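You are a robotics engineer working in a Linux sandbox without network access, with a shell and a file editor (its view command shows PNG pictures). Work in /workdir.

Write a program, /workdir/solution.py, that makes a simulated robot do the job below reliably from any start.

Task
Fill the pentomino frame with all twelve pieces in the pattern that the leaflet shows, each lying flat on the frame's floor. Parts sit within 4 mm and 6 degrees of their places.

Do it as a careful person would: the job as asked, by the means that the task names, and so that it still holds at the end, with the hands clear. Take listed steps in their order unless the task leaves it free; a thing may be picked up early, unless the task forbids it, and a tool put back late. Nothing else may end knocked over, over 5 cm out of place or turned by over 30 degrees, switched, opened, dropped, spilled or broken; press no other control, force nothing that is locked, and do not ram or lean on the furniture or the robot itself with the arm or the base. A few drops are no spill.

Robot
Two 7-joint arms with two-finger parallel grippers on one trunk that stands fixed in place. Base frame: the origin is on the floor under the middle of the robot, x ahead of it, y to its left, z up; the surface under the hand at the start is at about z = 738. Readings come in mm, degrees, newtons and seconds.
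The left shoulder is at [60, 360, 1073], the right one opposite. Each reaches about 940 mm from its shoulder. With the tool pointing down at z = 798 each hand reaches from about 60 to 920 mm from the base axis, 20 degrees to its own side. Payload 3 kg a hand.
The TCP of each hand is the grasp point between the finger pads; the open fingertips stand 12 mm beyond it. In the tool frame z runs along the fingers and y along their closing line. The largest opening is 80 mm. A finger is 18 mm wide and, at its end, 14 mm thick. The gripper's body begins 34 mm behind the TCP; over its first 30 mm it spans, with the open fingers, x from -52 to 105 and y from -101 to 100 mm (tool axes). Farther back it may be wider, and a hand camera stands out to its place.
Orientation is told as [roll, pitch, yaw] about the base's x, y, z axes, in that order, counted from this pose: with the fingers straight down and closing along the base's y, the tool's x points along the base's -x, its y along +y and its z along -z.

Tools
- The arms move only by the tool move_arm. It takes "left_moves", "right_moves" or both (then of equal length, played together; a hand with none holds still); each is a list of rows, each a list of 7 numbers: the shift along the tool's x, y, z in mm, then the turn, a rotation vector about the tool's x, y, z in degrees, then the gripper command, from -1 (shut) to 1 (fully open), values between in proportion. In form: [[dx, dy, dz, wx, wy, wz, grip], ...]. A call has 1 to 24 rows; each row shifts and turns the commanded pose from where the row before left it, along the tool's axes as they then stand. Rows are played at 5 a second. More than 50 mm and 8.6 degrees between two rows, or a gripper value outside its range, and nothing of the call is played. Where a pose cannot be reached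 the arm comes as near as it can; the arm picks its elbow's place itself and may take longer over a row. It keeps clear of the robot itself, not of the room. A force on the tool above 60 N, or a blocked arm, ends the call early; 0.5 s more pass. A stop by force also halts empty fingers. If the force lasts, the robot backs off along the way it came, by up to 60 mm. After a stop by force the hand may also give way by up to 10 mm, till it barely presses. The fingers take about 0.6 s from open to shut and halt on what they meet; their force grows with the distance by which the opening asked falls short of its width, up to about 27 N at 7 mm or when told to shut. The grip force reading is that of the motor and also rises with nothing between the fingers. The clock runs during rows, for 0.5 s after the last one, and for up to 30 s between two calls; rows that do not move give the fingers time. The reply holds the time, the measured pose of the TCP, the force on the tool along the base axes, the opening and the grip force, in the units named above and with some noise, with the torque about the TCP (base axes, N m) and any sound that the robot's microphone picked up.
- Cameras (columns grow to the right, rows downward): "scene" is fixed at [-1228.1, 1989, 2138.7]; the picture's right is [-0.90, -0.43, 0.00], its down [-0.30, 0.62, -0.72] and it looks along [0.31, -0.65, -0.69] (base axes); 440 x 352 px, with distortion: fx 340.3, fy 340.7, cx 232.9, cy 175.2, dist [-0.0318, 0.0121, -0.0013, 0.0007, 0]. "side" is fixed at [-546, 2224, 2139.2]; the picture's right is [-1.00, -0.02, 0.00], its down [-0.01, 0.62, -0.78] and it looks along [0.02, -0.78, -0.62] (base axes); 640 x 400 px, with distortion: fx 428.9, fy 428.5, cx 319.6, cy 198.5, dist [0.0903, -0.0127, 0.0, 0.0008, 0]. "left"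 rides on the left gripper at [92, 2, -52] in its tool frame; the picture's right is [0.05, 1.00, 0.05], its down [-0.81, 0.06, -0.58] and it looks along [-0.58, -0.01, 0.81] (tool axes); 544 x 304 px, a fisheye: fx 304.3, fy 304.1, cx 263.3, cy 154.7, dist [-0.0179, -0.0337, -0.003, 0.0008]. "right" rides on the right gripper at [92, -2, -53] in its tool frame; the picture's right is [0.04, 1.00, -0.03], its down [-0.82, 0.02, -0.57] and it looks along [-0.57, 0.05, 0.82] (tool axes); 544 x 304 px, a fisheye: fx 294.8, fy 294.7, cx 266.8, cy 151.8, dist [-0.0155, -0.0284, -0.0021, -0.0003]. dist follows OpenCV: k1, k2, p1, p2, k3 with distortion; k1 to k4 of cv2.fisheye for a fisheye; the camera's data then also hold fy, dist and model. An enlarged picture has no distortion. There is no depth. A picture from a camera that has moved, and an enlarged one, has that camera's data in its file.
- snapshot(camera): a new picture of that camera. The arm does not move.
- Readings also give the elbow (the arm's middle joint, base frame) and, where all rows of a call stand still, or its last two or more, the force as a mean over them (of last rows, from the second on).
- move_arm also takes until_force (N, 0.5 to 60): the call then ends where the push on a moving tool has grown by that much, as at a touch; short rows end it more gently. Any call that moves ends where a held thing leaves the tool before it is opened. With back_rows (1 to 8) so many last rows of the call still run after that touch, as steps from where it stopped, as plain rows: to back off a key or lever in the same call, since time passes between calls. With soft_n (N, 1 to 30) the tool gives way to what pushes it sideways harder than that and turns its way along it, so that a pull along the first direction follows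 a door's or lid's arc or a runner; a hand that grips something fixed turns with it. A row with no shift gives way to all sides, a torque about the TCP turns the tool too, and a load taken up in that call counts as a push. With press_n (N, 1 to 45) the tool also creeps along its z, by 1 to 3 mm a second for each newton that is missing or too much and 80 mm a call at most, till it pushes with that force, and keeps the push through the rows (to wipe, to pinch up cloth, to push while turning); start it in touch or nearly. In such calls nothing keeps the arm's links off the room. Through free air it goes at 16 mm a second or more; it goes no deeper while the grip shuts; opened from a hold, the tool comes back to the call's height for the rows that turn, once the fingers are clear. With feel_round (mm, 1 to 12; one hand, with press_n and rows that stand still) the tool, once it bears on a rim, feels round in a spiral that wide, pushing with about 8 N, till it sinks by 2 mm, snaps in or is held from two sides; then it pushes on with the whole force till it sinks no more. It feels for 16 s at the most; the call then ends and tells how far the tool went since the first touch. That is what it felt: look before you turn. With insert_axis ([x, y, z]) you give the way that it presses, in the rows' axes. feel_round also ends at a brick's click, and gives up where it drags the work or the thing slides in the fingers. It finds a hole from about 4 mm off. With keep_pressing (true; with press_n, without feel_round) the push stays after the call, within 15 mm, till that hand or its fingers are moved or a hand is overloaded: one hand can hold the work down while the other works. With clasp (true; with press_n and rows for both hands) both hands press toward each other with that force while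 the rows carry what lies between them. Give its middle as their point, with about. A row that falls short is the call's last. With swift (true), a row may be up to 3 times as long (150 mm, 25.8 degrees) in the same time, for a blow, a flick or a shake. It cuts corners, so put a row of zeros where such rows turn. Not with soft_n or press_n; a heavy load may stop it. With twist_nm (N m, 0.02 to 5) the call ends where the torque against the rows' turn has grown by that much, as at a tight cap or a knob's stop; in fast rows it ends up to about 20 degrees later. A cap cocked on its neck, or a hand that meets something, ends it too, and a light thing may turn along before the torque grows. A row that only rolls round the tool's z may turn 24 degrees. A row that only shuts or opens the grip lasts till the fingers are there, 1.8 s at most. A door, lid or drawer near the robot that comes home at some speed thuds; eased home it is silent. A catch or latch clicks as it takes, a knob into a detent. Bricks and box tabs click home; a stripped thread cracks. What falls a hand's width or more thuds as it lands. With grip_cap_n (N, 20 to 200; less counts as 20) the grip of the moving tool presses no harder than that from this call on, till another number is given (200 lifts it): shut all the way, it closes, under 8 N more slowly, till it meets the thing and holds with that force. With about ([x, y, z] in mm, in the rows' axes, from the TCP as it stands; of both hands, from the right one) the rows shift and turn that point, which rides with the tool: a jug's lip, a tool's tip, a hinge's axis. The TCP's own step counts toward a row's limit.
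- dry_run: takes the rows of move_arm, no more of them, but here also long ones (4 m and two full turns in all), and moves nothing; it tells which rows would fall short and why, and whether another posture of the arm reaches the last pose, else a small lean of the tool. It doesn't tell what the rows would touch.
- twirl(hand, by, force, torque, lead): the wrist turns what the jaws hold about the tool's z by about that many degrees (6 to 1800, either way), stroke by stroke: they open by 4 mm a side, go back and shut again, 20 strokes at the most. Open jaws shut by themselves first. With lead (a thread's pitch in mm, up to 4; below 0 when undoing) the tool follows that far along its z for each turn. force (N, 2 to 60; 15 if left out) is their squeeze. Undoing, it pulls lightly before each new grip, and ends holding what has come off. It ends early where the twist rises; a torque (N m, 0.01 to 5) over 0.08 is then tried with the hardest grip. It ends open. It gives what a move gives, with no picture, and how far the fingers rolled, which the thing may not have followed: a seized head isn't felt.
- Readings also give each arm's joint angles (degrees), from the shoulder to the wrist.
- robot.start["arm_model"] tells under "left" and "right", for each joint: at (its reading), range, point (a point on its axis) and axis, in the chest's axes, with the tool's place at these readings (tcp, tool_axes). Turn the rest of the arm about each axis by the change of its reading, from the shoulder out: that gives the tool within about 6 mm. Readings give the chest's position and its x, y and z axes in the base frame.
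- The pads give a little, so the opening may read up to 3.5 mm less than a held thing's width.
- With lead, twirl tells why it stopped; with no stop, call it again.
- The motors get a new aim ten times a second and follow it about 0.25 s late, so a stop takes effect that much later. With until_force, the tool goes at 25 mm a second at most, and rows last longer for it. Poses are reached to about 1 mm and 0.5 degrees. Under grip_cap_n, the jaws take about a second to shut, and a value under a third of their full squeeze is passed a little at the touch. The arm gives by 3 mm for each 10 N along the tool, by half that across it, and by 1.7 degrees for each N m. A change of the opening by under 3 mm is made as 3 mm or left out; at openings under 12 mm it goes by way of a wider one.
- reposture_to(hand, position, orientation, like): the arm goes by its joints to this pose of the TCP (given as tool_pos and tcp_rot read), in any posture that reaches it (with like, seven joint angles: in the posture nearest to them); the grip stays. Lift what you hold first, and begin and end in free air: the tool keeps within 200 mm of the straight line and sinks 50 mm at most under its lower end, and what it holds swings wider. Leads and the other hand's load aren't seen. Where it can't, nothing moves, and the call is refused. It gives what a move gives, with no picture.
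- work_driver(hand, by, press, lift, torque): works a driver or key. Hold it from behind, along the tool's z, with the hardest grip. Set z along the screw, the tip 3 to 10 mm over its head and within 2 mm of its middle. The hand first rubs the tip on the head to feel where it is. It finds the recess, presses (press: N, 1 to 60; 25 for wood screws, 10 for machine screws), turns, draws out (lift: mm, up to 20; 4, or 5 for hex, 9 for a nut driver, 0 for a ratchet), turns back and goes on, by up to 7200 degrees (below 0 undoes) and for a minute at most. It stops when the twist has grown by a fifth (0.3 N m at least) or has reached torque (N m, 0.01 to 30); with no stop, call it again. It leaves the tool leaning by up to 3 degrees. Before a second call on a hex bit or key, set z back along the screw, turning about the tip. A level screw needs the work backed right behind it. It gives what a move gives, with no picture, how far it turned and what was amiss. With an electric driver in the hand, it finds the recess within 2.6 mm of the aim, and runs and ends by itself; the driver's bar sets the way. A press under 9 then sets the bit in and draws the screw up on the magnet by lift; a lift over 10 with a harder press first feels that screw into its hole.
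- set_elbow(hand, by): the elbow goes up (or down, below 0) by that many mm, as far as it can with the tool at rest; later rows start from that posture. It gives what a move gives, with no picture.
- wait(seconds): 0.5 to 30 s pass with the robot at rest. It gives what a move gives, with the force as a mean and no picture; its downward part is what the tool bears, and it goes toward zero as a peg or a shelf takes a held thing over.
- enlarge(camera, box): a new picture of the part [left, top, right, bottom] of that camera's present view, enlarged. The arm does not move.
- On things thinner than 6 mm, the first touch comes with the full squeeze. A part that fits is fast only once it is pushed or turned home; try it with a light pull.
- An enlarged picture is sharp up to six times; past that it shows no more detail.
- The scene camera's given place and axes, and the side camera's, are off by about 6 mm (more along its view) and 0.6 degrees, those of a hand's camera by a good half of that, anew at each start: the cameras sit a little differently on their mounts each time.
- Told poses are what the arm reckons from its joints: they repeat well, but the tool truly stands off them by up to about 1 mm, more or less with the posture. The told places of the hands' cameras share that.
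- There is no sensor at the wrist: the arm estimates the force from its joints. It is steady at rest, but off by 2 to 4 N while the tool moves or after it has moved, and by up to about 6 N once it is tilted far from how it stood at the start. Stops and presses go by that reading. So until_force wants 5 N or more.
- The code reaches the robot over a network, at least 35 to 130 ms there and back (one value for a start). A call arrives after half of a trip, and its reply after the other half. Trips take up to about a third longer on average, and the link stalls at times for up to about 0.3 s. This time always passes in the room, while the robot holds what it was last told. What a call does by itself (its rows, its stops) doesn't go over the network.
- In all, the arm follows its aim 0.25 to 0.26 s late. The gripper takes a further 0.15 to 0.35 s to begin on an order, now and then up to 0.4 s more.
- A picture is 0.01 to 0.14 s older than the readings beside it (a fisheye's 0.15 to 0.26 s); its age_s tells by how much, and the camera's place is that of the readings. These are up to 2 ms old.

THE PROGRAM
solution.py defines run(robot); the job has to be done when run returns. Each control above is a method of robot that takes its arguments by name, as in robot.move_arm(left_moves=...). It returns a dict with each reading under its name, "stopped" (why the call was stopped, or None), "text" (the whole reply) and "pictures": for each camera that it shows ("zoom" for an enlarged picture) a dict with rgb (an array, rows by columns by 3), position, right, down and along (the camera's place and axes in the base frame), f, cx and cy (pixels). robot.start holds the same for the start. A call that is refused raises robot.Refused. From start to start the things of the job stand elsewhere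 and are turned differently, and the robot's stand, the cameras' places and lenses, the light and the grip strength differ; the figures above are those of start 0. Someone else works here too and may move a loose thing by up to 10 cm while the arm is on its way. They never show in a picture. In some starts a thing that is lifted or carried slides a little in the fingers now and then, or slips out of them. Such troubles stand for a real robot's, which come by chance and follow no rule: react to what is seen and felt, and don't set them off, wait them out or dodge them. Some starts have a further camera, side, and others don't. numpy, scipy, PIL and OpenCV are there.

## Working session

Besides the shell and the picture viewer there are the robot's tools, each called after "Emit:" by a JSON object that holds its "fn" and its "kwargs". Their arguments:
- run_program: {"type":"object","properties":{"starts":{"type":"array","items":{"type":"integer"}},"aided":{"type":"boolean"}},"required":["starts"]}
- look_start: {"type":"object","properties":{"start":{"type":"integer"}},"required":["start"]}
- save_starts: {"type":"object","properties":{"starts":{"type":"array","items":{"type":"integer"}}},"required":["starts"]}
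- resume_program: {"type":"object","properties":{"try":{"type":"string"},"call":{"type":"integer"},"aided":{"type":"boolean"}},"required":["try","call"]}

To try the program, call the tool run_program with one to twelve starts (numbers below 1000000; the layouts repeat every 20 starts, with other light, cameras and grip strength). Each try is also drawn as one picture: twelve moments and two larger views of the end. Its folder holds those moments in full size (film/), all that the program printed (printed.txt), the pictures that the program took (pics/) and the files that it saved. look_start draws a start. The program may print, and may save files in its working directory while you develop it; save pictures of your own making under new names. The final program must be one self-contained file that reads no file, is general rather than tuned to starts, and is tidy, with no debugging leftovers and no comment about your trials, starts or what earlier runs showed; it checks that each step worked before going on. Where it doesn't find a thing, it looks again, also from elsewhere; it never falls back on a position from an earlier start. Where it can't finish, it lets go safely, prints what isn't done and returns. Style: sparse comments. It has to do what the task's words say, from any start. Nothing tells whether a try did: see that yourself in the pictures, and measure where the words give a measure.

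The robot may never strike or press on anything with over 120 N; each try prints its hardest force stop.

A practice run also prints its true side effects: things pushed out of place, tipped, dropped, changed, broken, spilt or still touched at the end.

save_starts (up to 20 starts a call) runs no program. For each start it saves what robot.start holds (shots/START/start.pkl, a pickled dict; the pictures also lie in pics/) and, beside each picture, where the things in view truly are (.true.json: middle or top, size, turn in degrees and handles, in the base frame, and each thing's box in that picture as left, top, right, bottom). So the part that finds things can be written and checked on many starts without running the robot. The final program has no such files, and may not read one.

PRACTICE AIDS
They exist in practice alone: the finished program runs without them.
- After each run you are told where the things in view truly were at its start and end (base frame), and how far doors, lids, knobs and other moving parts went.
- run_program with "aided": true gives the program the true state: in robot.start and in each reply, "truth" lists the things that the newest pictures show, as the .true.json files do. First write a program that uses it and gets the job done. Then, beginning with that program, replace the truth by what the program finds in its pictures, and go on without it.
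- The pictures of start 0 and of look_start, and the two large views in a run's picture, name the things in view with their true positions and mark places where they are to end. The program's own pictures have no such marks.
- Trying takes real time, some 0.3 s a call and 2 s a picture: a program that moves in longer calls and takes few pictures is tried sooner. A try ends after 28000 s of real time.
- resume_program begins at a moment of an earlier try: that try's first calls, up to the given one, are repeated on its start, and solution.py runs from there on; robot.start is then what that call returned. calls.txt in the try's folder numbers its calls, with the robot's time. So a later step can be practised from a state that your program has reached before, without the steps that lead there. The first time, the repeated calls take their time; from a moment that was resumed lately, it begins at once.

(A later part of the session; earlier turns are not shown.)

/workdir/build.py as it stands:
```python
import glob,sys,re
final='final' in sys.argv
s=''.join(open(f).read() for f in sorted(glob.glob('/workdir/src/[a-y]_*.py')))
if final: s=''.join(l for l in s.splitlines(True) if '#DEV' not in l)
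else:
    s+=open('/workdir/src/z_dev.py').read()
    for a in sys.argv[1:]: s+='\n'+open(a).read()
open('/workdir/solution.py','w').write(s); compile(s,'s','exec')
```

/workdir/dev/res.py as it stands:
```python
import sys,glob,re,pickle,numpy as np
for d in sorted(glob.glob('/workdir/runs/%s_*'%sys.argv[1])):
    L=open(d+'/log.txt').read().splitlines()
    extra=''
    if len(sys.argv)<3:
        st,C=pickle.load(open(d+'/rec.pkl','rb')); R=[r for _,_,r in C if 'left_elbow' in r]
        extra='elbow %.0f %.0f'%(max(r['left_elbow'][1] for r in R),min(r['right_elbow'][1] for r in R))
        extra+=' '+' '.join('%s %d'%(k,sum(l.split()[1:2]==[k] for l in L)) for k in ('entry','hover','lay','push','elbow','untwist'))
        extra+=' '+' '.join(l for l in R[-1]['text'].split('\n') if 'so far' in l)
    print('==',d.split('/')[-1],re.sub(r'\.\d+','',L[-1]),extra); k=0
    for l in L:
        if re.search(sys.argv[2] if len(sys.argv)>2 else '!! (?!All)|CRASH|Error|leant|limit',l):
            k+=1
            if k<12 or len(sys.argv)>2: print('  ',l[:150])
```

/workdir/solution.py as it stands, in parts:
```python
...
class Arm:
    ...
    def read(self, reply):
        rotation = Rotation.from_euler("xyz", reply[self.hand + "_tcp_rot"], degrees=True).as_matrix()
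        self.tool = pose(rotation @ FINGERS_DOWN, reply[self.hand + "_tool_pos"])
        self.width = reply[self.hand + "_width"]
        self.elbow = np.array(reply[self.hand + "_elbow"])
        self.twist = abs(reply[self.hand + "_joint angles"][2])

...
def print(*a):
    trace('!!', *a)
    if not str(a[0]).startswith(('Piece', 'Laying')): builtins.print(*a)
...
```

Emit:
{"fn": "run_program", "kwargs": {"starts": [5000,5001,5004,5005,5011,5012,5013,5015,5017,5018,5022,5029]}}

```text
start 5000: the program ran to its end; ended at 703 s after 484 calls; force stops 0; side effects: none; picture: runs/015_start5000/film.png
truly, at the start (base frame, mm): blue pentomino middle [711.0, 38.0, 761.0], turned -130.0 degrees; yellow pentomino middle [754.0, -307.0, 761.0], turned 47.0 degrees; green pentomino middle [570.0, -213.0, 761.0], turned -164.0 degrees; red pentomino middle [580.0, -363.0, 758.0], turned 27.0 degrees; cream pentomino middle [556.0, 451.0, 761.0], turned -30.0 degrees; purple pentomino middle [688.0, -126.0, 761.0], turned 52.0 degrees; black pentomino middle [752.0, 171.0, 761.0], turned -128.0 degrees; pink pentomino middle [793.0, -107.0, 761.0], turned 95.0 degrees; orange pentomino middle [472.0, 310.0, 761.0], turned -104.0 degrees; teal pentomino middle [670.0, 221.0, 761.0], turned 87.0 degrees; brown pentomino middle [786.0, 247.0, 761.0], turned 121.0 degrees; beige pentomino middle [542.0, 332.0, 761.0], turned -33.0 degrees; pentomino frame middle [591.0, 54.0, 762.0], turned -84.0 degrees; pentomino board middle [662.0, 62.0, 749.0], turned -84.0 degrees
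truly, at the end (base frame, mm): blue pentomino middle [555.0, 128.0, 773.0], turned -84.0 degrees; yellow pentomino middle [558.0, 100.0, 773.0], turned -174.0 degrees; green pentomino middle [562.0, 62.0, 773.0], turned -84.0 degrees; red pentomino middle [566.0, 25.0, 773.0], turned -84.0 degrees; cream pentomino middle [558.0, -6.0, 773.0], turned -84.0 degrees; purple pentomino middle [587.0, 6.0, 773.0], turned -84.0 degrees; black pentomino middle [609.0, -30.0, 773.0], turned -84.0 degrees; pink pentomino middle [598.0, 85.0, 773.0], turned -86.0 degrees; orange pentomino middle [606.0, 114.0, 773.0], turned -84.0 degrees; teal pentomino middle [621.0, 48.0, 773.0], turned -85.0 degrees; brown pentomino middle [624.0, 116.0, 773.0], turned -84.0 degrees; beige pentomino middle [635.0, 11.0, 773.0], turned -84.0 degrees
All twelve pieces are in place.

start 5001: the program ran to its end; ended at 567 s after 394 calls; force stops 0; side effects: none; picture: runs/015_start5001/film.png
truly, at the start (base frame, mm): blue pentomino middle [747.0, -341.0, 767.0], turned -27.0 degrees; yellow pentomino middle [639.0, 99.0, 767.0], turned -161.0 degrees; green pentomino middle [757.0, 107.0, 767.0], turned -43.0 degrees; red pentomino middle [568.0, -307.0, 767.0], turned -127.0 degrees; cream pentomino middle [653.0, -446.0, 767.0], turned 6.0 degrees; purple pentomino middle [825.0, -117.0, 767.0], turned -86.0 degrees; black pentomino middle [775.0, 0.0, 767.0], turned 2.0 degrees; pink pentomino middle [844.0, -416.0, 767.0], turned -105.0 degrees; orange pentomino middle [458.0, 149.0, 753.0], turned -114.0 degrees; teal pentomino middle [833.0, -300.0, 767.0], turned -173.0 degrees; brown pentomino middle [552.0, 92.0, 767.0], turned 91.0 degrees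; beige pentomino middle [631.0, 229.0, 767.0], turned 75.0 degrees; pentomino frame middle [622.0, -125.0, 768.0], turned -82.0 degrees; pentomino board middle [693.0, -115.0, 755.0], turned -82.0 degrees; pentomino leaflet middle [972.0, -78.0, 877.0], turned -82.0 degrees
truly, at the end (base frame, mm): blue pentomino middle [583.0, -52.0, 778.0], turned -82.0 degrees; yellow pentomino middle [588.0, -80.0, 778.0], turned 98.0 degrees; green pentomino middle [594.0, -118.0, 778.0], turned -82.0 degrees; red pentomino middle [598.0, -156.0, 778.0], turned -82.0 degrees; cream pentomino middle [592.0, -187.0, 778.0], turned -83.0 degrees; purple pentomino middle [619.0, -173.0, 778.0], turned -82.0 degrees; black pentomino middle [644.0, -208.0, 778.0], turned -83.0 degrees; pink pentomino middle [629.0, -94.0, 778.0], turned -83.0 degrees; orange pentomino middle [635.0, -64.0, 778.0], turned -83.0 degrees; teal pentomino middle [653.0, -130.0, 778.0], turned -82.0 degrees; brown pentomino middle [653.0, -62.0, 778.0], turned -82.0 degrees; beige pentomino middle [667.0, -167.0, 778.0], turned -82.0 degrees
All twelve pieces are in place.

start 5004: the program ran to its end; ended at 643 s after 439 calls; force stops 0; side effects: none; picture: runs/015_start5004/film.png
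truly, at the start (base frame, mm): blue pentomino middle [561.0, 206.0, 745.0], turned -81.0 degrees; yellow pentomino middle [668.0, -372.0, 758.0], turned 162.0 degrees; green pentomino middle [857.0, -35.0, 758.0], turned 37.0 degrees; red pentomino middle [602.0, -439.0, 758.0], turned 164.0 degrees; cream pentomino middle [498.0, -459.0, 754.0], turned 13.0 degrees; purple pentomino middle [750.0, -464.0, 758.0], turned 23.0 degrees; black pentomino middle [781.0, -142.0, 758.0], turned 65.0 degrees; pink pentomino middle [792.0, -394.0, 758.0], turned -132.0 degrees; orange pentomino middle [803.0, 188.0, 758.0], turned 154.0 degrees; teal pentomino middle [781.0, 23.0, 758.0], turned -162.0 degrees; brown pentomino middle [554.0, 66.0, 751.0], turned -135.0 degrees; beige pentomino middle [811.0, -302.0, 758.0], turned -51.0 degrees; pentomino frame middle [644.0, -152.0, 759.0], turned -97.0 degrees; orange t-shirt middle [750.0, 378.0, 784.0], its own corners (two of the hem, then the upper outer ends) [[688.0, 361.0, 742.0], [746.0, 391.0, 741.0], [848.0, 357.0, 741.0], [770.0, 319.0, 741.0]], the middle of its top edge [784.0, 363.0, 797.0], 15% lying open; pentomino board middle [714.0, -160.0, 747.0], turned -97.0 degrees; t-shirt box middle [759.0, 383.0, 767.0], turned 173.0 degrees
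truly, at the end (base frame, mm): blue pentomino middle [625.0, -72.0, 770.0], turned -97.0 degrees; yellow pentomino middle [622.0, -100.0, 770.0], turned 173.0 degrees; green pentomino middle [618.0, -137.0, 770.0], turned 83.0 degrees; red pentomino middle [613.0, -175.0, 770.0], turned -97.0 degrees; cream pentomino middle [599.0, -203.0, 770.0], turned -97.0 degrees; purple pentomino middle [630.0, -197.0, 770.0], turned -97.0 degrees; black pentomino middle [642.0, -237.0, 770.0], turned -97.0 degrees; pink pentomino middle [657.0, -124.0, 770.0], turned -98.0 degrees; orange pentomino middle [670.0, -97.0, 770.0], turned -98.0 degrees; teal pentomino middle [671.0, -165.0, 770.0], turned -97.0 degrees; brown pentomino middle [689.0, -100.0, 770.0], turned -97.0 degrees; beige pentomino middle [676.0, -203.0, 770.0], turned -97.0 degrees
All twelve pieces are in place.

start 5005: the program ran to its end; ended at 559 s after 407 calls; force stops 0; side effects: none; picture: runs/015_start5005/film.png
truly, at the start (base frame, mm): blue pentomino middle [516.0, 71.0, 754.0], turned -113.0 degrees; yellow pentomino middle [766.0, -243.0, 760.0], turned 118.0 degrees; green pentomino middle [822.0, 160.0, 760.0], turned 49.0 degrees; red pentomino middle [565.0, -202.0, 760.0], turned 120.0 degrees; cream pentomino middle [482.0, -299.0, 755.0], turned -33.0 degrees; purple pentomino middle [730.0, 159.0, 760.0], turned 97.0 degrees; black pentomino middle [775.0, 17.0, 760.0], turned -83.0 degrees; pink pentomino middle [719.0, -386.0, 760.0], turned 175.0 degrees; orange pentomino middle [578.0, 390.0, 760.0], turned 167.0 degrees; teal pentomino middle [657.0, -188.0, 760.0], turned 65.0 degrees; brown pentomino middle [603.0, 212.0, 760.0], turned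 -40.0 degrees; beige pentomino middle [751.0, -127.0, 760.0], turned -134.0 degrees; pentomino frame middle [628.0, -1.0, 761.0], turned -96.0 degrees; pentomino board middle [699.0, -9.0, 749.0], turned -96.0 degrees; orange t-shirt middle [723.0, 531.0, 787.0], its own corners (two of the hem, then the upper outer ends) [[662.0, 512.0, 743.0], [719.0, 544.0, 743.0], [822.0, 511.0, 743.0], [743.0, 476.0, 743.0]], the middle of its top edge [754.0, 514.0, 802.0], 15% lying open; t-shirt box middle [732.0, 536.0, 768.0], turned 174.0 degrees
truly, at the end (base frame, mm): blue pentomino middle [609.0, 77.0, 772.0], turned -96.0 degrees; yellow pentomino middle [606.0, 50.0, 772.0], turned -96.0 degrees; green pentomino middle [602.0, 12.0, 772.0], turned 85.0 degrees; red pentomino middle [598.0, -26.0, 772.0], turned -96.0 degrees; cream pentomino middle [586.0, -54.0, 772.0], turned -96.0 degrees; purple pentomino middle [615.0, -48.0, 772.0], turned -95.0 degrees; black pentomino middle [630.0, -87.0, 772.0], turned -96.0 degrees; pink pentomino middle [642.0, 27.0, 772.0], turned -96.0 degrees; orange pentomino middle [654.0, 54.0, 772.0], turned -96.0 degrees; teal pentomino middle [656.0, -13.0, 772.0], turned -96.0 degrees; brown pentomino middle [673.0, 51.0, 772.0], turned -96.0 degrees; beige pentomino middle [662.0, -51.0, 772.0], turned -96.0 degrees
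All twelve pieces are in place.

start 5011: the program ran to its end; ended at 704 s after 501 calls; force stops 0; side effects: none; picture: runs/015_start5011/film.png
truly, at the start (base frame, mm): blue pentomino middle [847.0, -54.0, 768.0], turned -177.0 degrees; yellow pentomino middle [838.0, -176.0, 768.0], turned -164.0 degrees; green pentomino middle [850.0, 107.0, 768.0], turned 52.0 degrees; red pentomino middle [778.0, 274.0, 768.0], turned 97.0 degrees; cream pentomino middle [509.0, -359.0, 762.0], turned 176.0 degrees; purple pentomino middle [730.0, -470.0, 768.0], turned 63.0 degrees; black pentomino middle [766.0, -70.0, 768.0], turned -17.0 degrees; pink pentomino middle [659.0, -284.0, 768.0], turned 94.0 degrees; orange pentomino middle [601.0, -460.0, 768.0], turned -43.0 degrees; teal pentomino middle [747.0, 68.0, 768.0], turned 105.0 degrees; brown pentomino middle [714.0, 192.0, 768.0], turned -88.0 degrees; beige pentomino middle [594.0, 122.0, 768.0], turned -23.0 degrees; pentomino frame middle [650.0, -91.0, 769.0], turned -94.0 degrees; orange t-shirt middle [731.0, 443.0, 794.0], its own corners (two of the hem, then the upper outer ends) [[669.0, 424.0, 751.0], [726.0, 457.0, 750.0], [830.0, 428.0, 750.0], [746.0, 388.0, 750.0]], the middle of its top edge [768.0, 425.0, 804.0], 15% lying open; pentomino board middle [722.0, -96.0, 756.0], turned -94.0 degrees; t-shirt box middle [740.0, 449.0, 776.0], turned 176.0 degrees
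truly, at the end (base frame, mm): blue pentomino middle [627.0, -11.0, 780.0], turned -94.0 degrees; yellow pentomino middle [625.0, -39.0, 780.0], turned -94.0 degrees; green pentomino middle [623.0, -77.0, 780.0], turned 86.0 degrees; red pentomino middle [620.0, -116.0, 780.0], turned -94.0 degrees; cream pentomino middle [608.0, -146.0, 780.0], turned -94.0 degrees; purple pentomino middle [638.0, -138.0, 780.0], turned -93.0 degrees; black pentomino middle [654.0, -178.0, 780.0], turned -94.0 degrees; pink pentomino middle [663.0, -61.0, 780.0], turned -95.0 degrees; orange pentomino middle [675.0, -33.0, 780.0], turned -94.0 degrees; teal pentomino middle [679.0, -102.0, 780.0], turned -94.0 degrees; brown pentomino middle [694.0, -35.0, 780.0], turned -94.0 degrees; beige pentomino middle [686.0, -141.0, 780.0], turned -94.0 degrees
All twelve pieces are in place.

start 5012: the program ran to its end; ended at 682 s after 453 calls; force stops 0; side effects: none; picture: runs/015_start5012/film.png
truly, at the start (base frame, mm): blue pentomino middle [551.0, 57.0, 747.0], turned -161.0 degrees; yellow pentomino middle [880.0, 114.0, 754.0], turned -161.0 degrees; green pentomino middle [852.0, -221.0, 754.0], turned 23.0 degrees; red pentomino middle [649.0, 82.0, 754.0], turned 55.0 degrees; cream pentomino middle [531.0, -338.0, 747.0], turned -104.0 degrees; purple pentomino middle [721.0, 125.0, 754.0], turned 83.0 degrees; black pentomino middle [816.0, -74.0, 754.0], turned -179.0 degrees; pink pentomino middle [727.0, -438.0, 754.0], turned -155.0 degrees; orange pentomino middle [629.0, -322.0, 754.0], turned 178.0 degrees; teal pentomino middle [843.0, -349.0, 754.0], turned 39.0 degrees; brown pentomino middle [548.0, 213.0, 740.0], turned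 -76.0 degrees; beige pentomino middle [787.0, -187.0, 754.0], turned -170.0 degrees; pentomino frame middle [660.0, -104.0, 755.0], turned -94.0 degrees; orange t-shirt middle [739.0, 431.0, 779.0], its own corners (two of the hem, then the upper outer ends) [[677.0, 410.0, 736.0], [734.0, 444.0, 736.0], [838.0, 415.0, 735.0], [755.0, 372.0, 735.0]], the middle of its top edge [772.0, 416.0, 791.0], 15% lying open; pentomino board middle [733.0, -109.0, 741.0], turned -94.0 degrees; t-shirt box middle [747.0, 436.0, 762.0], turned 176.0 degrees
truly, at the end (base frame, mm): blue pentomino middle [635.0, -23.0, 765.0], turned -94.0 degrees; yellow pentomino middle [633.0, -52.0, 765.0], turned -94.0 degrees; green pentomino middle [631.0, -91.0, 765.0], turned 86.0 degrees; red pentomino middle [629.0, -130.0, 765.0], turned -94.0 degrees; cream pentomino middle [617.0, -160.0, 765.0], turned -94.0 degrees; purple pentomino middle [647.0, -152.0, 765.0], turned -93.0 degrees; black pentomino middle [664.0, -194.0, 765.0], turned 86.0 degrees; pink pentomino middle [672.0, -74.0, 765.0], turned -95.0 degrees; orange pentomino middle [684.0, -46.0, 765.0], turned -94.0 degrees; teal pentomino middle [689.0, -115.0, 765.0], turned -94.0 degrees; brown pentomino middle [704.0, -48.0, 765.0], turned -94.0 degrees; beige pentomino middle [696.0, -155.0, 765.0], turned -94.0 degrees
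All twelve pieces are in place.

start 5013: the program ran to its end; ended at 536 s after 403 calls; force stops 0; side effects: none; picture: runs/015_start5013/film.png
truly, at the start (base frame, mm): blue pentomino middle [702.0, 441.0, 767.0], turned 76.0 degrees; yellow pentomino middle [683.0, 248.0, 767.0], turned 106.0 degrees; green pentomino middle [578.0, -151.0, 767.0], turned -92.0 degrees; red pentomino middle [766.0, 239.0, 767.0], turned 18.0 degrees; cream pentomino middle [551.0, -298.0, 767.0], turned 113.0 degrees; purple pentomino middle [703.0, -120.0, 767.0], turned -124.0 degrees; black pentomino middle [827.0, 106.0, 767.0], turned -162.0 degrees; pink pentomino middle [721.0, -270.0, 767.0], turned 1.0 degrees; orange pentomino middle [486.0, 270.0, 761.0], turned -162.0 degrees; teal pentomino middle [828.0, -174.0, 767.0], turned 99.0 degrees; brown pentomino middle [557.0, 408.0, 767.0], turned -17.0 degrees; beige pentomino middle [747.0, 16.0, 767.0], turned -136.0 degrees; pentomino frame middle [619.0, 37.0, 768.0], turned -86.0 degrees; pentomino board middle [690.0, 42.0, 755.0], turned -86.0 degrees; orange t-shirt middle [622.0, 578.0, 793.0], its own corners (two of the hem, then the upper outer ends) [[564.0, 549.0, 750.0], [616.0, 590.0, 749.0], [723.0, 576.0, 749.0], [651.0, 524.0, 749.0]], the middle of its top edge [659.0, 569.0, 805.0], 15% lying open; pentomino leaflet middle [971.0, 62.0, 876.0], turned -86.0 degrees
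truly, at the end (base frame, mm): blue pentomino middle [585.0, 112.0, 778.0], turned -86.0 degrees; yellow pentomino middle [587.0, 84.0, 778.0], turned 4.0 degrees; green pentomino middle [590.0, 47.0, 778.0], turned -86.0 degrees; red pentomino middle [593.0, 8.0, 778.0], turned -86.0 degrees; cream pentomino middle [586.0, -21.0, 778.0], turned -86.0 degrees; purple pentomino middle [614.0, -10.0, 778.0], turned -86.0 degrees; black pentomino middle [635.0, -47.0, 778.0], turned -86.0 degrees; pink pentomino middle [627.0, 68.0, 778.0], turned -87.0 degrees; orange pentomino middle [635.0, 96.0, 778.0], turned -86.0 degrees; teal pentomino middle [649.0, 31.0, 778.0], turned -86.0 degrees; brown pentomino middle [654.0, 97.0, 778.0], turned -86.0 degrees; beige pentomino middle [661.0, -7.0, 778.0], turned -86.0 degrees
All twelve pieces are in place.

start 5015: the program ran to its end; ended at 699 s after 488 calls; force stops 0; side effects: none; picture: runs/015_start5015/film.png
truly, at the start (base frame, mm): blue pentomino middle [500.0, 295.0, 750.0], turned 174.0 degrees; yellow pentomino middle [703.0, -194.0, 757.0], turned -85.0 degrees; green pentomino middle [663.0, 328.0, 757.0], turned -120.0 degrees; red pentomino middle [578.0, -237.0, 757.0], turned 35.0 degrees; cream pentomino middle [570.0, -400.0, 757.0], turned 107.0 degrees; purple pentomino middle [672.0, 162.0, 757.0], turned 122.0 degrees; black pentomino middle [794.0, 5.0, 757.0], turned -179.0 degrees; pink pentomino middle [757.0, -452.0, 753.0], turned 128.0 degrees; orange pentomino middle [736.0, 268.0, 757.0], turned -81.0 degrees; teal pentomino middle [808.0, -275.0, 757.0], turned -135.0 degrees; brown pentomino middle [819.0, 122.0, 757.0], turned 95.0 degrees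; beige pentomino middle [748.0, -140.0, 757.0], turned 41.0 degrees; orange t-shirt middle [647.0, 489.0, 780.0], its own corners (two of the hem, then the upper outer ends) [[587.0, 467.0, 740.0], [640.0, 506.0, 739.0], [747.0, 487.0, 739.0], [672.0, 433.0, 739.0]], the middle of its top edge [685.0, 477.0, 790.0], 16% lying open; pentomino frame middle [621.0, -47.0, 758.0], turned -88.0 degrees; t-shirt box middle [654.0, 499.0, 762.0], turned -178.0 degrees; pentomino board middle [692.0, -45.0, 745.0], turned -88.0 degrees
truly, at the end (base frame, mm): blue pentomino middle [591.0, 29.0, 768.0], turned -89.0 degrees; yellow pentomino middle [591.0, 1.0, 768.0], turned 2.0 degrees; green pentomino middle [593.0, -36.0, 768.0], turned 92.0 degrees; red pentomino middle [595.0, -74.0, 768.0], turned -89.0 degrees; cream pentomino middle [585.0, -104.0, 768.0], turned -89.0 degrees; purple pentomino middle [614.0, -94.0, 768.0], turned -88.0 degrees; black pentomino middle [634.0, -131.0, 768.0], turned 92.0 degrees; pink pentomino middle [630.0, -17.0, 768.0], turned -89.0 degrees; orange pentomino middle [639.0, 11.0, 768.0], turned -89.0 degrees; teal pentomino middle [650.0, -55.0, 768.0], turned -88.0 degrees; brown pentomino middle [658.0, 11.0, 768.0], turned -88.0 degrees; beige pentomino middle [661.0, -92.0, 768.0], turned -88.0 degrees
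All twelve pieces are in place.

start 5017: the program ran to its end; ended at 707 s after 475 calls; force stops 0; side effects: none; picture: runs/015_start5017/film.png
truly, at the start (base frame, mm): blue pentomino middle [579.0, 199.0, 760.0], turned -38.0 degrees; yellow pentomino middle [682.0, -285.0, 766.0], turned -110.0 degrees; green pentomino middle [858.0, 82.0, 766.0], turned -103.0 degrees; red pentomino middle [544.0, -272.0, 766.0], turned -123.0 degrees; cream pentomino middle [482.0, -351.0, 761.0], turned 140.0 degrees; purple pentomino middle [770.0, 141.0, 766.0], turned 144.0 degrees; black pentomino middle [815.0, -19.0, 766.0], turned 163.0 degrees; pink pentomino middle [619.0, -476.0, 761.0], turned -43.0 degrees; orange pentomino middle [643.0, 267.0, 766.0], turned 45.0 degrees; teal pentomino middle [777.0, -237.0, 766.0], turned 24.0 degrees; brown pentomino middle [736.0, 269.0, 766.0], turned -38.0 degrees; beige pentomino middle [807.0, -146.0, 766.0], turned 52.0 degrees; pentomino frame middle [645.0, -64.0, 767.0], turned -101.0 degrees; pentomino board middle [714.0, -77.0, 754.0], turned -101.0 degrees; orange t-shirt middle [784.0, 458.0, 792.0], its own corners (two of the hem, then the upper outer ends) [[721.0, 445.0, 749.0], [781.0, 471.0, 749.0], [881.0, 430.0, 748.0], [801.0, 399.0, 748.0]], the middle of its top edge [813.0, 440.0, 807.0], 15% lying open
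truly, at the end (base frame, mm): blue pentomino middle [632.0, 16.0, 777.0], turned -101.0 degrees; yellow pentomino middle [627.0, -12.0, 777.0], turned -11.0 degrees; green pentomino middle [621.0, -49.0, 777.0], turned -101.0 degrees; red pentomino middle [613.0, -87.0, 777.0], turned -101.0 degrees; cream pentomino middle [599.0, -113.0, 777.0], turned -101.0 degrees; purple pentomino middle [628.0, -109.0, 777.0], turned -100.0 degrees; black pentomino middle [640.0, -149.0, 777.0], turned 80.0 degrees; pink pentomino middle [661.0, -37.0, 777.0], turned -101.0 degrees; orange pentomino middle [675.0, -12.0, 777.0], turned -101.0 degrees; teal pentomino middle [672.0, -79.0, 777.0], turned -101.0 degrees; brown pentomino middle [694.0, -16.0, 777.0], turned -101.0 degrees; beige pentomino middle [674.0, -117.0, 777.0], turned -101.0 degrees
All twelve pieces are in place.

start 5018: the program ran to its end; ended at 862 s after 568 calls; force stops 0; side effects: none; picture: runs/015_start5018/film.png
truly, at the start (base frame, mm): blue pentomino middle [434.0, 221.0, 744.0], turned 98.0 degrees; yellow pentomino middle [792.0, -233.0, 757.0], turned -114.0 degrees; green pentomino middle [659.0, -212.0, 757.0], turned 122.0 degrees; red pentomino middle [558.0, -316.0, 757.0], turned 30.0 degrees; cream pentomino middle [714.0, 240.0, 757.0], turned 82.0 degrees; purple pentomino middle [596.0, 127.0, 757.0], turned -20.0 degrees; black pentomino middle [742.0, 33.0, 757.0], turned 146.0 degrees; pink pentomino middle [731.0, -435.0, 755.0], turned -161.0 degrees; orange pentomino middle [567.0, -230.0, 757.0], turned -64.0 degrees; teal pentomino middle [757.0, 143.0, 757.0], turned -151.0 degrees; brown pentomino middle [721.0, 360.0, 757.0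], turned 51.0 degrees; beige pentomino middle [743.0, -57.0, 757.0], turned -39.0 degrees; pentomino frame middle [581.0, -41.0, 758.0], turned -86.0 degrees; pentomino board middle [651.0, -36.0, 746.0], turned -86.0 degrees; orange t-shirt middle [584.0, 499.0, 783.0], its own corners (two of the hem, then the upper outer ends) [[525.0, 471.0, 740.0], [577.0, 511.0, 740.0], [684.0, 497.0, 740.0], [613.0, 445.0, 740.0]], the middle of its top edge [624.0, 490.0, 792.0], 15% lying open; t-shirt box middle [591.0, 506.0, 763.0], turned -176.0 degrees
truly, at the end (base frame, mm): blue pentomino middle [548.0, 31.0, 769.0], turned -86.0 degrees; yellow pentomino middle [550.0, 4.0, 769.0], turned -86.0 degrees; green pentomino middle [553.0, -33.0, 769.0], turned -86.0 degrees; red pentomino middle [556.0, -70.0, 769.0], turned -86.0 degrees; cream pentomino middle [548.0, -100.0, 769.0], turned -86.0 degrees; purple pentomino middle [576.0, -89.0, 769.0], turned -86.0 degrees; black pentomino middle [597.0, -125.0, 769.0], turned 94.0 degrees; pink pentomino middle [589.0, -12.0, 769.0], turned -86.0 degrees; orange pentomino middle [597.0, 16.0, 769.0], turned -86.0 degrees; teal pentomino middle [610.0, -49.0, 769.0], turned -86.0 degrees; brown pentomino middle [615.0, 17.0, 769.0], turned -86.0 degrees; beige pentomino middle [623.0, -85.0, 769.0], turned -86.0 degrees
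All twelve pieces are in place.

start 5022: the program ran to its end; ended at 700 s after 478 calls; force stops 0; side effects: none; picture: runs/015_start5022/film.png
truly, at the start (base frame, mm): blue pentomino middle [748.0, -181.0, 767.0], turned 109.0 degrees; yellow pentomino middle [792.0, -274.0, 767.0], turned 174.0 degrees; green pentomino middle [776.0, 273.0, 767.0], turned -135.0 degrees; red pentomino middle [499.0, -229.0, 754.0], turned 51.0 degrees; cream pentomino middle [607.0, -316.0, 767.0], turned -178.0 degrees; purple pentomino middle [703.0, 162.0, 767.0], turned -163.0 degrees; black pentomino middle [861.0, -41.0, 767.0], turned -168.0 degrees; pink pentomino middle [632.0, -457.0, 763.0], turned -178.0 degrees; orange pentomino middle [833.0, 126.0, 767.0], turned 68.0 degrees; teal pentomino middle [796.0, -46.0, 767.0], turned -179.0 degrees; brown pentomino middle [499.0, 42.0, 754.0], turned -148.0 degrees; beige pentomino middle [564.0, 115.0, 767.0], turned 110.0 degrees; pentomino frame middle [632.0, -40.0, 768.0], turned -97.0 degrees; pentomino board middle [703.0, -48.0, 755.0], turned -97.0 degrees
truly, at the end (base frame, mm): blue pentomino middle [613.0, 40.0, 778.0], turned -97.0 degrees; yellow pentomino middle [610.0, 12.0, 778.0], turned -96.0 degrees; green pentomino middle [606.0, -26.0, 778.0], turned 83.0 degrees; red pentomino middle [601.0, -64.0, 778.0], turned -97.0 degrees; cream pentomino middle [588.0, -92.0, 778.0], turned -96.0 degrees; purple pentomino middle [618.0, -87.0, 778.0], turned -97.0 degrees; black pentomino middle [632.0, -126.0, 778.0], turned -97.0 degrees; pink pentomino middle [646.0, -12.0, 778.0], turned -97.0 degrees; orange pentomino middle [659.0, 15.0, 778.0], turned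 -97.0 degrees; teal pentomino middle [660.0, -53.0, 778.0], turned -97.0 degrees; brown pentomino middle [677.0, 12.0, 778.0], turned -97.0 degrees; beige pentomino middle [665.0, -92.0, 778.0], turned -97.0 degrees
All twelve pieces are in place.

start 5029: the program ran to its end; ended at 691 s after 500 calls; force stops 0; side effects: none; picture: runs/015_start5029/film.png
truly, at the start (base frame, mm): blue pentomino middle [741.0, 262.0, 756.0], turned -38.0 degrees; yellow pentomino middle [648.0, -445.0, 756.0], turned -68.0 degrees; green pentomino middle [489.0, -506.0, 756.0], turned 175.0 degrees; red pentomino middle [819.0, 237.0, 756.0], turned -60.0 degrees; cream pentomino middle [742.0, 53.0, 756.0], turned 15.0 degrees; purple pentomino middle [824.0, -17.0, 756.0], turned 135.0 degrees; black pentomino middle [755.0, -122.0, 756.0], turned -4.0 degrees; pink pentomino middle [654.0, -335.0, 756.0], turned 178.0 degrees; orange pentomino middle [541.0, 65.0, 742.0], turned 60.0 degrees; teal pentomino middle [822.0, -161.0, 756.0], turned 11.0 degrees; brown pentomino middle [572.0, -296.0, 756.0], turned 51.0 degrees; beige pentomino middle [722.0, -263.0, 756.0], turned 141.0 degrees; orange t-shirt middle [750.0, 400.0, 781.0], its own corners (two of the hem, then the upper outer ends) [[688.0, 385.0, 739.0], [747.0, 414.0, 738.0], [849.0, 377.0, 738.0], [768.0, 341.0, 738.0]], the middle of its top edge [783.0, 381.0, 795.0], 15% lying open; pentomino frame middle [629.0, -126.0, 757.0], turned -98.0 degrees; pentomino board middle [702.0, -137.0, 744.0], turned -98.0 degrees; t-shirt box middle [760.0, 406.0, 764.0], turned 172.0 degrees
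truly, at the end (base frame, mm): blue pentomino middle [612.0, -43.0, 768.0], turned -98.0 degrees; yellow pentomino middle [609.0, -72.0, 768.0], turned 82.0 degrees; green pentomino middle [604.0, -111.0, 768.0], turned -98.0 degrees; red pentomino middle [598.0, -150.0, 768.0], turned -99.0 degrees; cream pentomino middle [583.0, -178.0, 768.0], turned -97.0 degrees; purple pentomino middle [614.0, -172.0, 768.0], turned -99.0 degrees; black pentomino middle [627.0, -214.0, 768.0], turned -98.0 degrees; pink pentomino middle [645.0, -97.0, 768.0], turned -98.0 degrees; orange pentomino middle [658.0, -70.0, 768.0], turned -98.0 degrees; teal pentomino middle [658.0, -140.0, 768.0], turned -98.0 degrees; brown pentomino middle [678.0, -73.0, 768.0], turned -98.0 degrees; beige pentomino middle [662.0, -180.0, 768.0], turned -98.0 degrees
All twelve pieces are in place.
```

```bash
cd /workdir/dev && python3 res.py 015; ls ../runs/015_start5018 ../runs/015_start5018/film | head -50; df -h /workdir | tail -1; du -sh ../runs
```

```text
== 015_start5000 484 end: real 627 cpu 41 sim 702 elbow 405 -371 entry 12 hover 12 lay 3 push 1 elbow 15 untwist 0 
   256 !! Piece Z: it is not under the fingers
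== 015_start5001 394 end: real 513 cpu 31 sim 566 elbow 360 -424 entry 12 hover 12 lay 0 push 0 elbow 7 untwist 0 
== 015_start5004 439 end: real 579 cpu 38 sim 642 elbow 392 -401 entry 12 hover 12 lay 2 push 1 elbow 11 untwist 0 
== 015_start5005 407 end: real 509 cpu 29 sim 558 elbow 362 -361 entry 12 hover 12 lay 0 push 0 elbow 12 untwist 0 
== 015_start5011 501 end: real 627 cpu 42 sim 704 elbow 361 -370 entry 13 hover 12 lay 4 push 0 elbow 14 untwist 0 
   295 !! Piece P: stopped in row 3 (right hand): the held thing left the tool; the commanded pose is now the measured one
   413 !! Piece I: stopped in row 11 (right hand): the held thing left the tool; the commanded pose is now the measured one
== 015_start5012 453 end: real 663 cpu 103 sim 681 elbow 363 -393 entry 12 hover 12 lay 2 push 0 elbow 8 untwist 0 
== 015_start5013 403 end: real 489 cpu 29 sim 535 elbow 394 -364 entry 12 hover 12 lay 0 push 1 elbow 10 untwist 0 
== 015_start5015 487 end: real 610 cpu 41 sim 699 elbow 450 -383 entry 12 hover 12 lay 3 push 0 elbow 19 untwist 0 
   160 !! Piece X: it is not under the fingers
   374 !! REFUSED reposture_to it found no way there; nothing moved
== 015_start5017 475 end: real 638 cpu 39 sim 706 elbow 363 -393 entry 12 hover 12 lay 3 push 1 elbow 18 untwist 0 
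== 015_start5018 568 end: real 791 cpu 99 sim 861 elbow 375 -385 entry 13 hover 12 lay 6 push 0 elbow 19 untwist 0 
   78 !! Piece L: stopped in row 3 (right hand): the held thing left the tool; the commanded pose is now the measured one
   102 !! Piece L: stopped in row 15 (left hand): the held thing left the tool; the commanded pose is now the measured one
   127 !! Piece L: stopped in row 11 (left hand): the held thing left the tool; the commanded pose is now the measured one
== 015_start5022 478 end: real 610 cpu 44 sim 699 elbow 362 -405 entry 12 hover 12 lay 2 push 2 elbow 15 untwist 0 
   126 !! Piece U: it is not under the fingers
== 015_start5029 500 end: real 712 cpu 40 sim 691 elbow 360 -407 entry 13 hover 13 lay 3 push 3 elbow 16 untwist 0 
   100 !! Piece N: it caught on an edge
../runs/015_start5018:
calls.txt
film
film.png
log.txt
pics
printed.txt
rec.pkl
solution.py

../runs/015_start5018/film:
00_0s.png
01_37s.png
02_62s.png
03_103s.png
04_133s.png
05_187s.png
06_254s.png
07_376s.png
08_469s.png
09_645s.png
10_755s.png
11_862s.png
/dev/vda        252G   13G   69G  16% /
12G	../runs
```

View /workdir/runs/015_start5018/film.png

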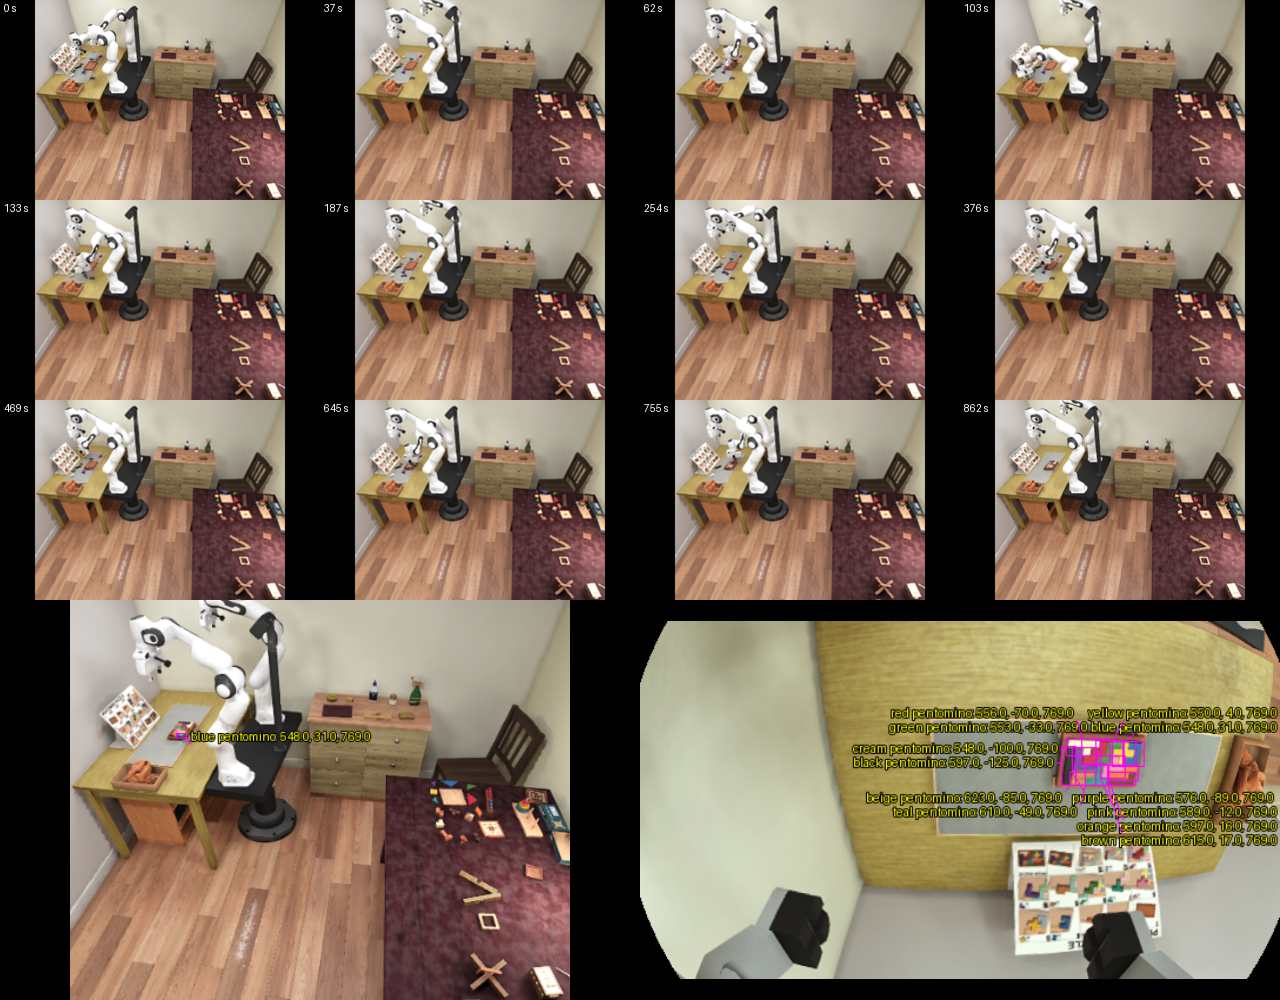

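```bash
cd /workdir/runs && awk '$1>=50 && $1<=215' 015_start5018/log.txt | grep -v " found [^L]" | cut -c1-190 | head -90
```

```text
51 close L left 0.94 (723 360 758) yaw 51 tilt 0 blend 0.00
55 above 0.88 54.00 [-0.40 0.75 -0.47 -0.14 0.26 0.06]
58 pick L left -1.03 w 18.23 lean 32.00
60 held 0.89 72.50 [-3.41 0.00 10.21 0.45 -28.07 -0.48] swing -5.14
60 lay (530 221 760) yaw 125 tilt 6 lean 54.00
70 close L left 0.97 (531 221 758) yaw 125 tilt 0 blend 0.00
74 above 0.94 75.00 [-0.02 -0.19 0.54 -0.04 -0.17 -0.07]
77 pick L right -0.93 w 37.03 lean 0.00
78    > stopped in row 3 (right hand): the held thing left the tool; the commanded pose is now the measured one
78 !! Piece L: stopped in row 3 (right hand): the held thing left the tool; the commanded pose is now the measured one
90 found L 0.92 (532 222 764) yaw 126 tilt 11
93 close L left 0.89 (531 222 758) yaw 125 tilt 0 blend 0.00
95 above 0.96 90.00 [0.28 -0.39 -0.15 -0.44 -0.44 0.22]
98 pick L left -1.23 w 18.23 lean 0.00
100 held 0.99 79.00 [-0.48 0.18 -0.05 -0.21 0.15 -0.01] swing 0.53
100 entry [0.00 0.00 0.00] [1.00 -1.00] [0.00 0.00] yaw -180.01
101 elbow left [277.20 373.10 1315.90] [273.00 353.10 1320.90] 56.37 [-0.30 -0.16 0.30 0.05 0.10 0.05]
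102    > stopped in row 15 (left hand): the held thing left the tool; the commanded pose is now the measured one
102 !! Piece L: stopped in row 15 (left hand): the held thing left the tool; the commanded pose is now the measured one
104 elbow left [300.80 374.80 1293.00] [282.90 328.10 1309.20] 62.13 [-0.22 -0.01 -0.19 0.10 -0.10 0.00]
113 found L 0.62 None
113 found L 0.93 (558 213 765) yaw 31 tilt 154
115 close L right 0.98 (559 215 758) yaw 31 tilt 180 blend 0.00
121 above 0.98 78.50 [-0.21 -0.31 -0.31 -0.03 -0.34 -0.05]
124 pick L left -0.33 w 18.23 lean 43.98
126 held 0.96 49.50 [0.29 -0.02 0.24 0.17 0.11 -0.31] swing 0.42
126 lay (513 166 786) yaw -171 tilt 94 lean 42.00
127    > stopped in row 11 (left hand): the held thing left the tool; the commanded pose is now the measured one
127 !! Piece L: stopped in row 11 (left hand): the held thing left the tool; the commanded pose is now the measured one
138 found L 0.62 None
138 found L 0.89 (557 150 759) yaw -31 tilt 173
140 close L right 0.85 (557 151 756) yaw -31 tilt 178 blend 0.00
141 elbow right [297.00 -212.10 1241.90] [287.00 -203.00 1247.00] -58.00 [-0.09 -0.36 -0.52 0.01 -0.08 -0.06]
145 above 0.94 58.50 [1.35 0.24 -0.08 -0.08 0.28 -0.74]
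148 pick L right -0.43 w 37.03 lean 46.37
150 held 0.82 47.75 [1.22 -0.39 -0.56 -0.19 -0.03 0.04] swing -0.57
150 lay (711 -132 786) yaw 174 tilt 90 lean 46.00
154 elbow right [311.00 -340.10 1281.20] [280.20 -273.00 1298.10] -31.69 [191.07 112.54 97.48 7.49 -52.02 42.76]
165 close L left 0.91 (712 -131 785) yaw 150 tilt 90 blend 0.00
167 elbow left [348.90 269.10 1194.00] [330.00 236.90 1210.10] 50.08 [-7.22 9.82 -13.58 15.90 -13.36 24.99]
169 above 0.99 58.50 [-1.80 1.90 0.71 -0.00 -0.18 -0.38]
172 pick L left -0.43 w 37.03 lean 43.65
174 held 0.99 70.50 [-0.39 -0.13 -2.04 0.77 -0.04 -0.70] swing -0.25
174 lay (507 149 759) yaw -115 tilt 2 lean 44.00
175 elbow left [364.90 278.10 1154.00] [329.10 209.00 1180.10] 18.26 [-0.09 -0.09 0.29 0.20 0.07 0.00]
186 close L right 0.94 (508 151 758) yaw -115 tilt 0 blend 0.00
187 elbow right [279.10 -197.20 1251.00] [263.10 -182.00 1256.90] -35.46 [-0.01 -0.24 -0.17 0.09 0.08 -0.01]
189 above 0.96 80.25 [0.20 -0.72 0.21 0.02 0.17 0.30]
192 pick L right -1.23 w 18.23 lean 0.00
194 held 0.99 45.50 [-0.17 0.18 -0.22 -0.08 -0.44 -0.04] swing -0.56
194 entry [0.00 0.00 0.00] [1.00 -1.00] [0.00 0.00] yaw 89.96
196 held 0.97 45.50 [-0.10 -0.00 0.09 -0.04 -0.15 0.02] swing -0.20
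197 hover 0.98 83.80 [-0.04 0.23 -0.02 0.00 -0.00 -0.02]
198 lineup 0 room 10.00 gap 10.00 [0.14 0.72 -0.26] depth 6.29
199 lower 12.40 [0.57 -0.23 0.11 0.04]
201 lower 5 [0.32 0.36 -0.29 0.04]
203 held 0.95 41.50 [0.58 0.01 -1.13 0.08 -0.06 -0.14] swing 0.82
203 home [0.96 0.02 1.43 0.05 0.16 0.18]
208 touch -0.32
212 reg 0.99 [-0.13 0.38 -0.06 -0.00 0.02 -0.00]
214 close N right 0.99 (568 -230 758) yaw -64 tilt 0 blend 0.00
```

```bash
cd /workdir/runs && awk '$1>=78 && $1<=175' 015_start5029/log.txt | grep -v " found [^N]" | cut -c1-190 | head -70; grep found 015_start5012/log.txt | head -30
```

```text
79 reg 0.95 [-0.09 0.40 -0.47 -0.07 -0.05 -0.07]
79   seat L 0.95 [-0.53 0.72 -0.14]
82 close N left 0.98 (541 65 743) yaw 59 tilt 0 blend 0.00
84 above 0.94 86.25 [-0.29 0.05 -0.05 0.22 -0.07 0.10]
87 pick N left -0.95 w 58.15 lean 0.00
89 held 0.90 52.00 [-1.59 -0.10 1.55 -0.08 4.40 0.09] swing 4.40
89 entry [1.13 -1.39 -0.01] [1.00 -0.00] [0.00 1.00] yaw 180.09
91 elbow left [354.00 238.90 1146.10] [318.90 186.80 1170.00] 10.42 [-198.71 -72.62 -39.49 6.06 -1.24 157.88]
93 held 0.90 51.75 [0.78 0.19 -0.76 -0.14 0.30 0.09] swing 0.97
94 hover 0.91 150.78 [0.25 -0.76 0.19 0.00 -0.00 -0.01]
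95 lineup 0 room 2.28 gap 2.62 [0.35 -0.17 0.00] depth 5.58
96 lower 12.79 [0.38 0.24 0.32 0.00]
98 lower 7.18 [0.15 -0.04 0.55 -0.03]
100 held 0.95 26.75 [3.14 0.39 -1.86 -0.03 -0.02 0.02] swing -0.32
100 home [0.97 4.34 8.32 -0.12 0.13 -0.05]
100 !! Piece N: it caught on an edge
101 lay (608 77 757) yaw 81 tilt 1 lean 4.00
103 elbow left [229.90 181.10 1286.00] [239.90 197.20 1291.20] -60.68 [-89.84 -146.82 -21.02 -11.61 1.04 -164.55]
109 elbow left [242.90 188.80 1282.20] [258.20 214.90 1288.20] -39.94 [-0.29 0.05 0.33 -0.17 -0.01 0.23]
118 found N 0.98 (611 77 764) yaw 81 tilt 12
121 reg 0.98 [-0.61 0.46 -0.19 -0.06 -0.02 -0.24]
124 close N left 0.95 (612 76 757) yaw 80 tilt 0 blend 0.00
126 above 0.96 86.25 [-0.22 0.10 -0.23 0.56 0.02 0.06]
129 pick N left -0.95 w 58.15 lean 0.00
131 held 0.98 52.75 [-0.12 0.21 0.38 0.11 -0.07 0.10] swing -0.33
131 entry [1.15 -1.25 -0.01] [1.00 -0.00] [0.00 1.00] yaw 180.10
133 elbow left [357.00 259.90 1166.10] [327.80 215.90 1191.00] 39.59 [-88.66 -150.72 -22.06 -0.09 -0.30 171.38]
135 held 0.91 52.75 [0.28 0.02 -0.38 -0.16 0.20 0.02] swing 0.62
136 hover 0.89 129.50 [0.26 -0.59 -0.24 0.00 0.00 -0.01]
137 lineup 0 room 2.29 gap 2.16 [-0.12 -0.39 0.05] depth 5.83
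138 lower 12.79 [0.12 0.05 0.36 0.05]
140 lower 7.43 [-0.27 -0.25 0.22 0.04]
142 held 0.93 28.75 [-0.08 0.04 0.71 0.02 -1.39 -0.01] swing -1.39
142 home [0.15 0.61 6.41 -1.56 0.06 0.06]
147 touch 0.08
152 reg 0.98 [0.03 0.40 -0.35 -0.06 -0.03 -0.11]
152   seat N 0.93 [0.69 0.20 0.23]
154 close U left 0.99 (742 262 757) yaw -38 tilt 0 blend 0.00
155 elbow left [292.90 237.10 1265.90] [296.00 247.90 1269.00] -72.00 [0.41 0.17 0.40 0.17 0.17 -0.40]
158 above 0.98 86.00 [-0.13 0.14 -0.63 0.03 0.19 0.08]
161 pick U left -1.07 w 38.57 lean 0.00
163 held 0.98 65.50 [0.05 0.02 0.08 -0.07 -0.12 -0.40] swing -0.16
163 entry [-0.09 -1.77 0.00] [1.00 1.00] [0.00 0.00] yaw -0.40
165 held 0.97 65.25 [-0.20 0.07 0.20 0.05 -0.11 0.08] swing -0.14
166 hover 0.88 95.27 [0.54 -0.11 -0.08 0.00 0.00 -0.09]
167 lineup 0 room 2.44 gap 2.93 [0.22 -0.50 0.37] depth 6.89
168 lower 12.79 [0.32 -0.50 -0.27 -0.13]
170 lower 5 [0.15 -0.19 0.12 -0.13]
172 held 0.96 47.50 [0.35 -0.07 -0.23 -0.12 0.10 -0.02] swing 0.12
172 home [-0.24 -0.79 0.81 -0.07 -0.07 -0.10]
51 found L 0.72 (547 214 740) yaw -77 tilt 0
51 found N 1.00 (628 -322 762) yaw 177 tilt 13
51 found U 0.93 (547 58 740) yaw -162 tilt 0
51 found X 0.98 (879 116 754) yaw 19 tilt 0
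51 found F 0.98 (726 -437 754) yaw -155 tilt 0
51 found T 0.94 (842 -348 754) yaw 39 tilt 0
51 found Z 0.96 (851 -220 754) yaw 23 tilt 0
51 found P 0.92 (786 -186 754) yaw -169 tilt 0
51 found V 0.97 (720 127 754) yaw 83 tilt 0
51 found W 0.97 (648 84 760) yaw 55 tilt 10
51 found I 1.00 (815 -74 754) yaw -179 tilt 0
51 found Y 0.89 (527 -341 741) yaw -104 tilt 2
51 found L 0.72 (547 214 740) yaw -77 tilt 0
53 found L 0.72 (547 214 740) yaw -77 tilt 0
53 found L 0.72 (547 214 740) yaw -77 tilt 0
55 found L 0.72 (547 214 740) yaw -77 tilt 0
55 found L 0.72 (547 214 740) yaw -77 tilt 0
73 found L 0.76 (548 213 740) yaw -76 tilt 0
73 found L 0.76 (548 213 740) yaw -76 tilt 0
```

```bash
cd /workdir/runs && grep -n -i -B6 -A6 "60 N\|above 60\|force on the tool" 013_start3014/log.txt | grep -v TOUCH | cut -c1-260 | head -40
```

```text
69-141 found V 0.99 (787 -319 771) yaw 19 tilt 0
70-141 found W 0.92 (477 -329 757) yaw -145 tilt 0
71-141 found I 0.95 (786 -84 771) yaw -99 tilt 0
72-141 found Y 0.98 (771 261 771) yaw -33 tilt 0
73-144 close U left 1.00 (560 309 757) yaw 70 tilt 0 blend 0.00
74-147 above 0.99 91.00 [-0.31 0.02 0.20 -0.38 0.03 0.03]
75:150    > stopped in row 1 (left hand): the force on the tool passed its limit at 60 N (the readings are from after the stop); the commanded pose is now the measured one
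76-150 pick U left -1.44 w 39.24 lean 0.00
77-152 held 0.99 67.75 [0.59 0.01 -0.51 0.46 -0.08 -0.03] swing -0.14
78-152 entry [0.17 -2.25 -0.01] [1.00 1.00] [0.00 0.00] yaw 179.97
79-154 elbow left [316.00 305.10 1268.90] [283.10 251.00 1284.90] 27.93 [-126.33 -263.90 -40.07 0.02 -1.94 160.59]
80-156 held 0.98 67.75 [0.20 0.00 -0.07 0.19 -0.04 0.13] swing -0.05
81-157 hover 0.98 154.83 [-0.01 0.56 0.43 0.01 0.01 -0.05]
```

```bash
cd /workdir && python3 build.py final && wc solution.py && awk 'length>120{print FILENAME": "FNR": "length}' solution.py; grep -c '"""' solution.py; grep -n '#' solution.py | grep -v '": "' | cut -c1-150; python3 -m pyflakes solution.py 2>&1 | head; python3 -m pycodestyle --version; python3 - <<'E'
import ast,re
s=open('/workdir/solution.py').read(); t=ast.parse(s)
names=[n.name for n in ast.walk(t) if isinstance(n,(ast.FunctionDef,ast.ClassDef))]
names+=[x.id for n in t.body if isinstance(n,ast.Assign) for tt in n.targets for x in ast.walk(tt) if isinstance(x,ast.Name)]
attrs={n.attr for n in ast.walk(t) if isinstance(n,ast.Attribute) and isinstance(n.ctx,ast.Store)}
loads={n.attr for n in ast.walk(t) if isinstance(n,ast.Attribute) and isinstance(n.ctx,ast.Load)}
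print([n for n in names if len(re.findall(r'\b'+n+r'\b',s))<2], attrs-loads)
E
```

```text
 1962 11832 98474 solution.py
solution.py: 1294: 121
solution.py: 1611: 122
solution.py: 1790: 124
106
15:# Poses are 4 x 4 matrices in mm; angles are in degrees.
78:# Proportions of the puzzle, in cells. The size of a cell is measured by the cameras.
456:# The leaflet leans behind the board. Its panels run in rows of five: the empty frame,
457:# one step for each piece, the finished puzzle, and last the plan from above.
503:                          for x, mark in enumerate(row) if mark == "#"])
560:# A piece's tone against the grey board is about its printed tone less this.
564:# How far edges are searched for in each round of a fit, in mm.
684:    # From near by the edges tell enough; a sheen or the hand's shadow should not count for much.
788:# The gripper's body, its camera and the wrist, in tool axes.
960:        # The commanded pose is not reported, so the estimate of it follows the readings.
1003:# Only the top of a piece is pinched, so that the fingers stay above its neighbours in the frame.
1115:# How the cameras look at the empty frame: yaw, pitches, distance.
1119:# Where the cameras look for pieces: spots from the frame's middle, yaw, distance, heights in cells.
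1329:        # From afar the distance is unsure, so the piece is moved along the line of sight till it rests.
1740:            # The arm ignores very small steps, so each correction is a fresh approach from above.
python3.13: No module named pyflakes
['rays'] set()
python3.13: No module named pycodestyle
```

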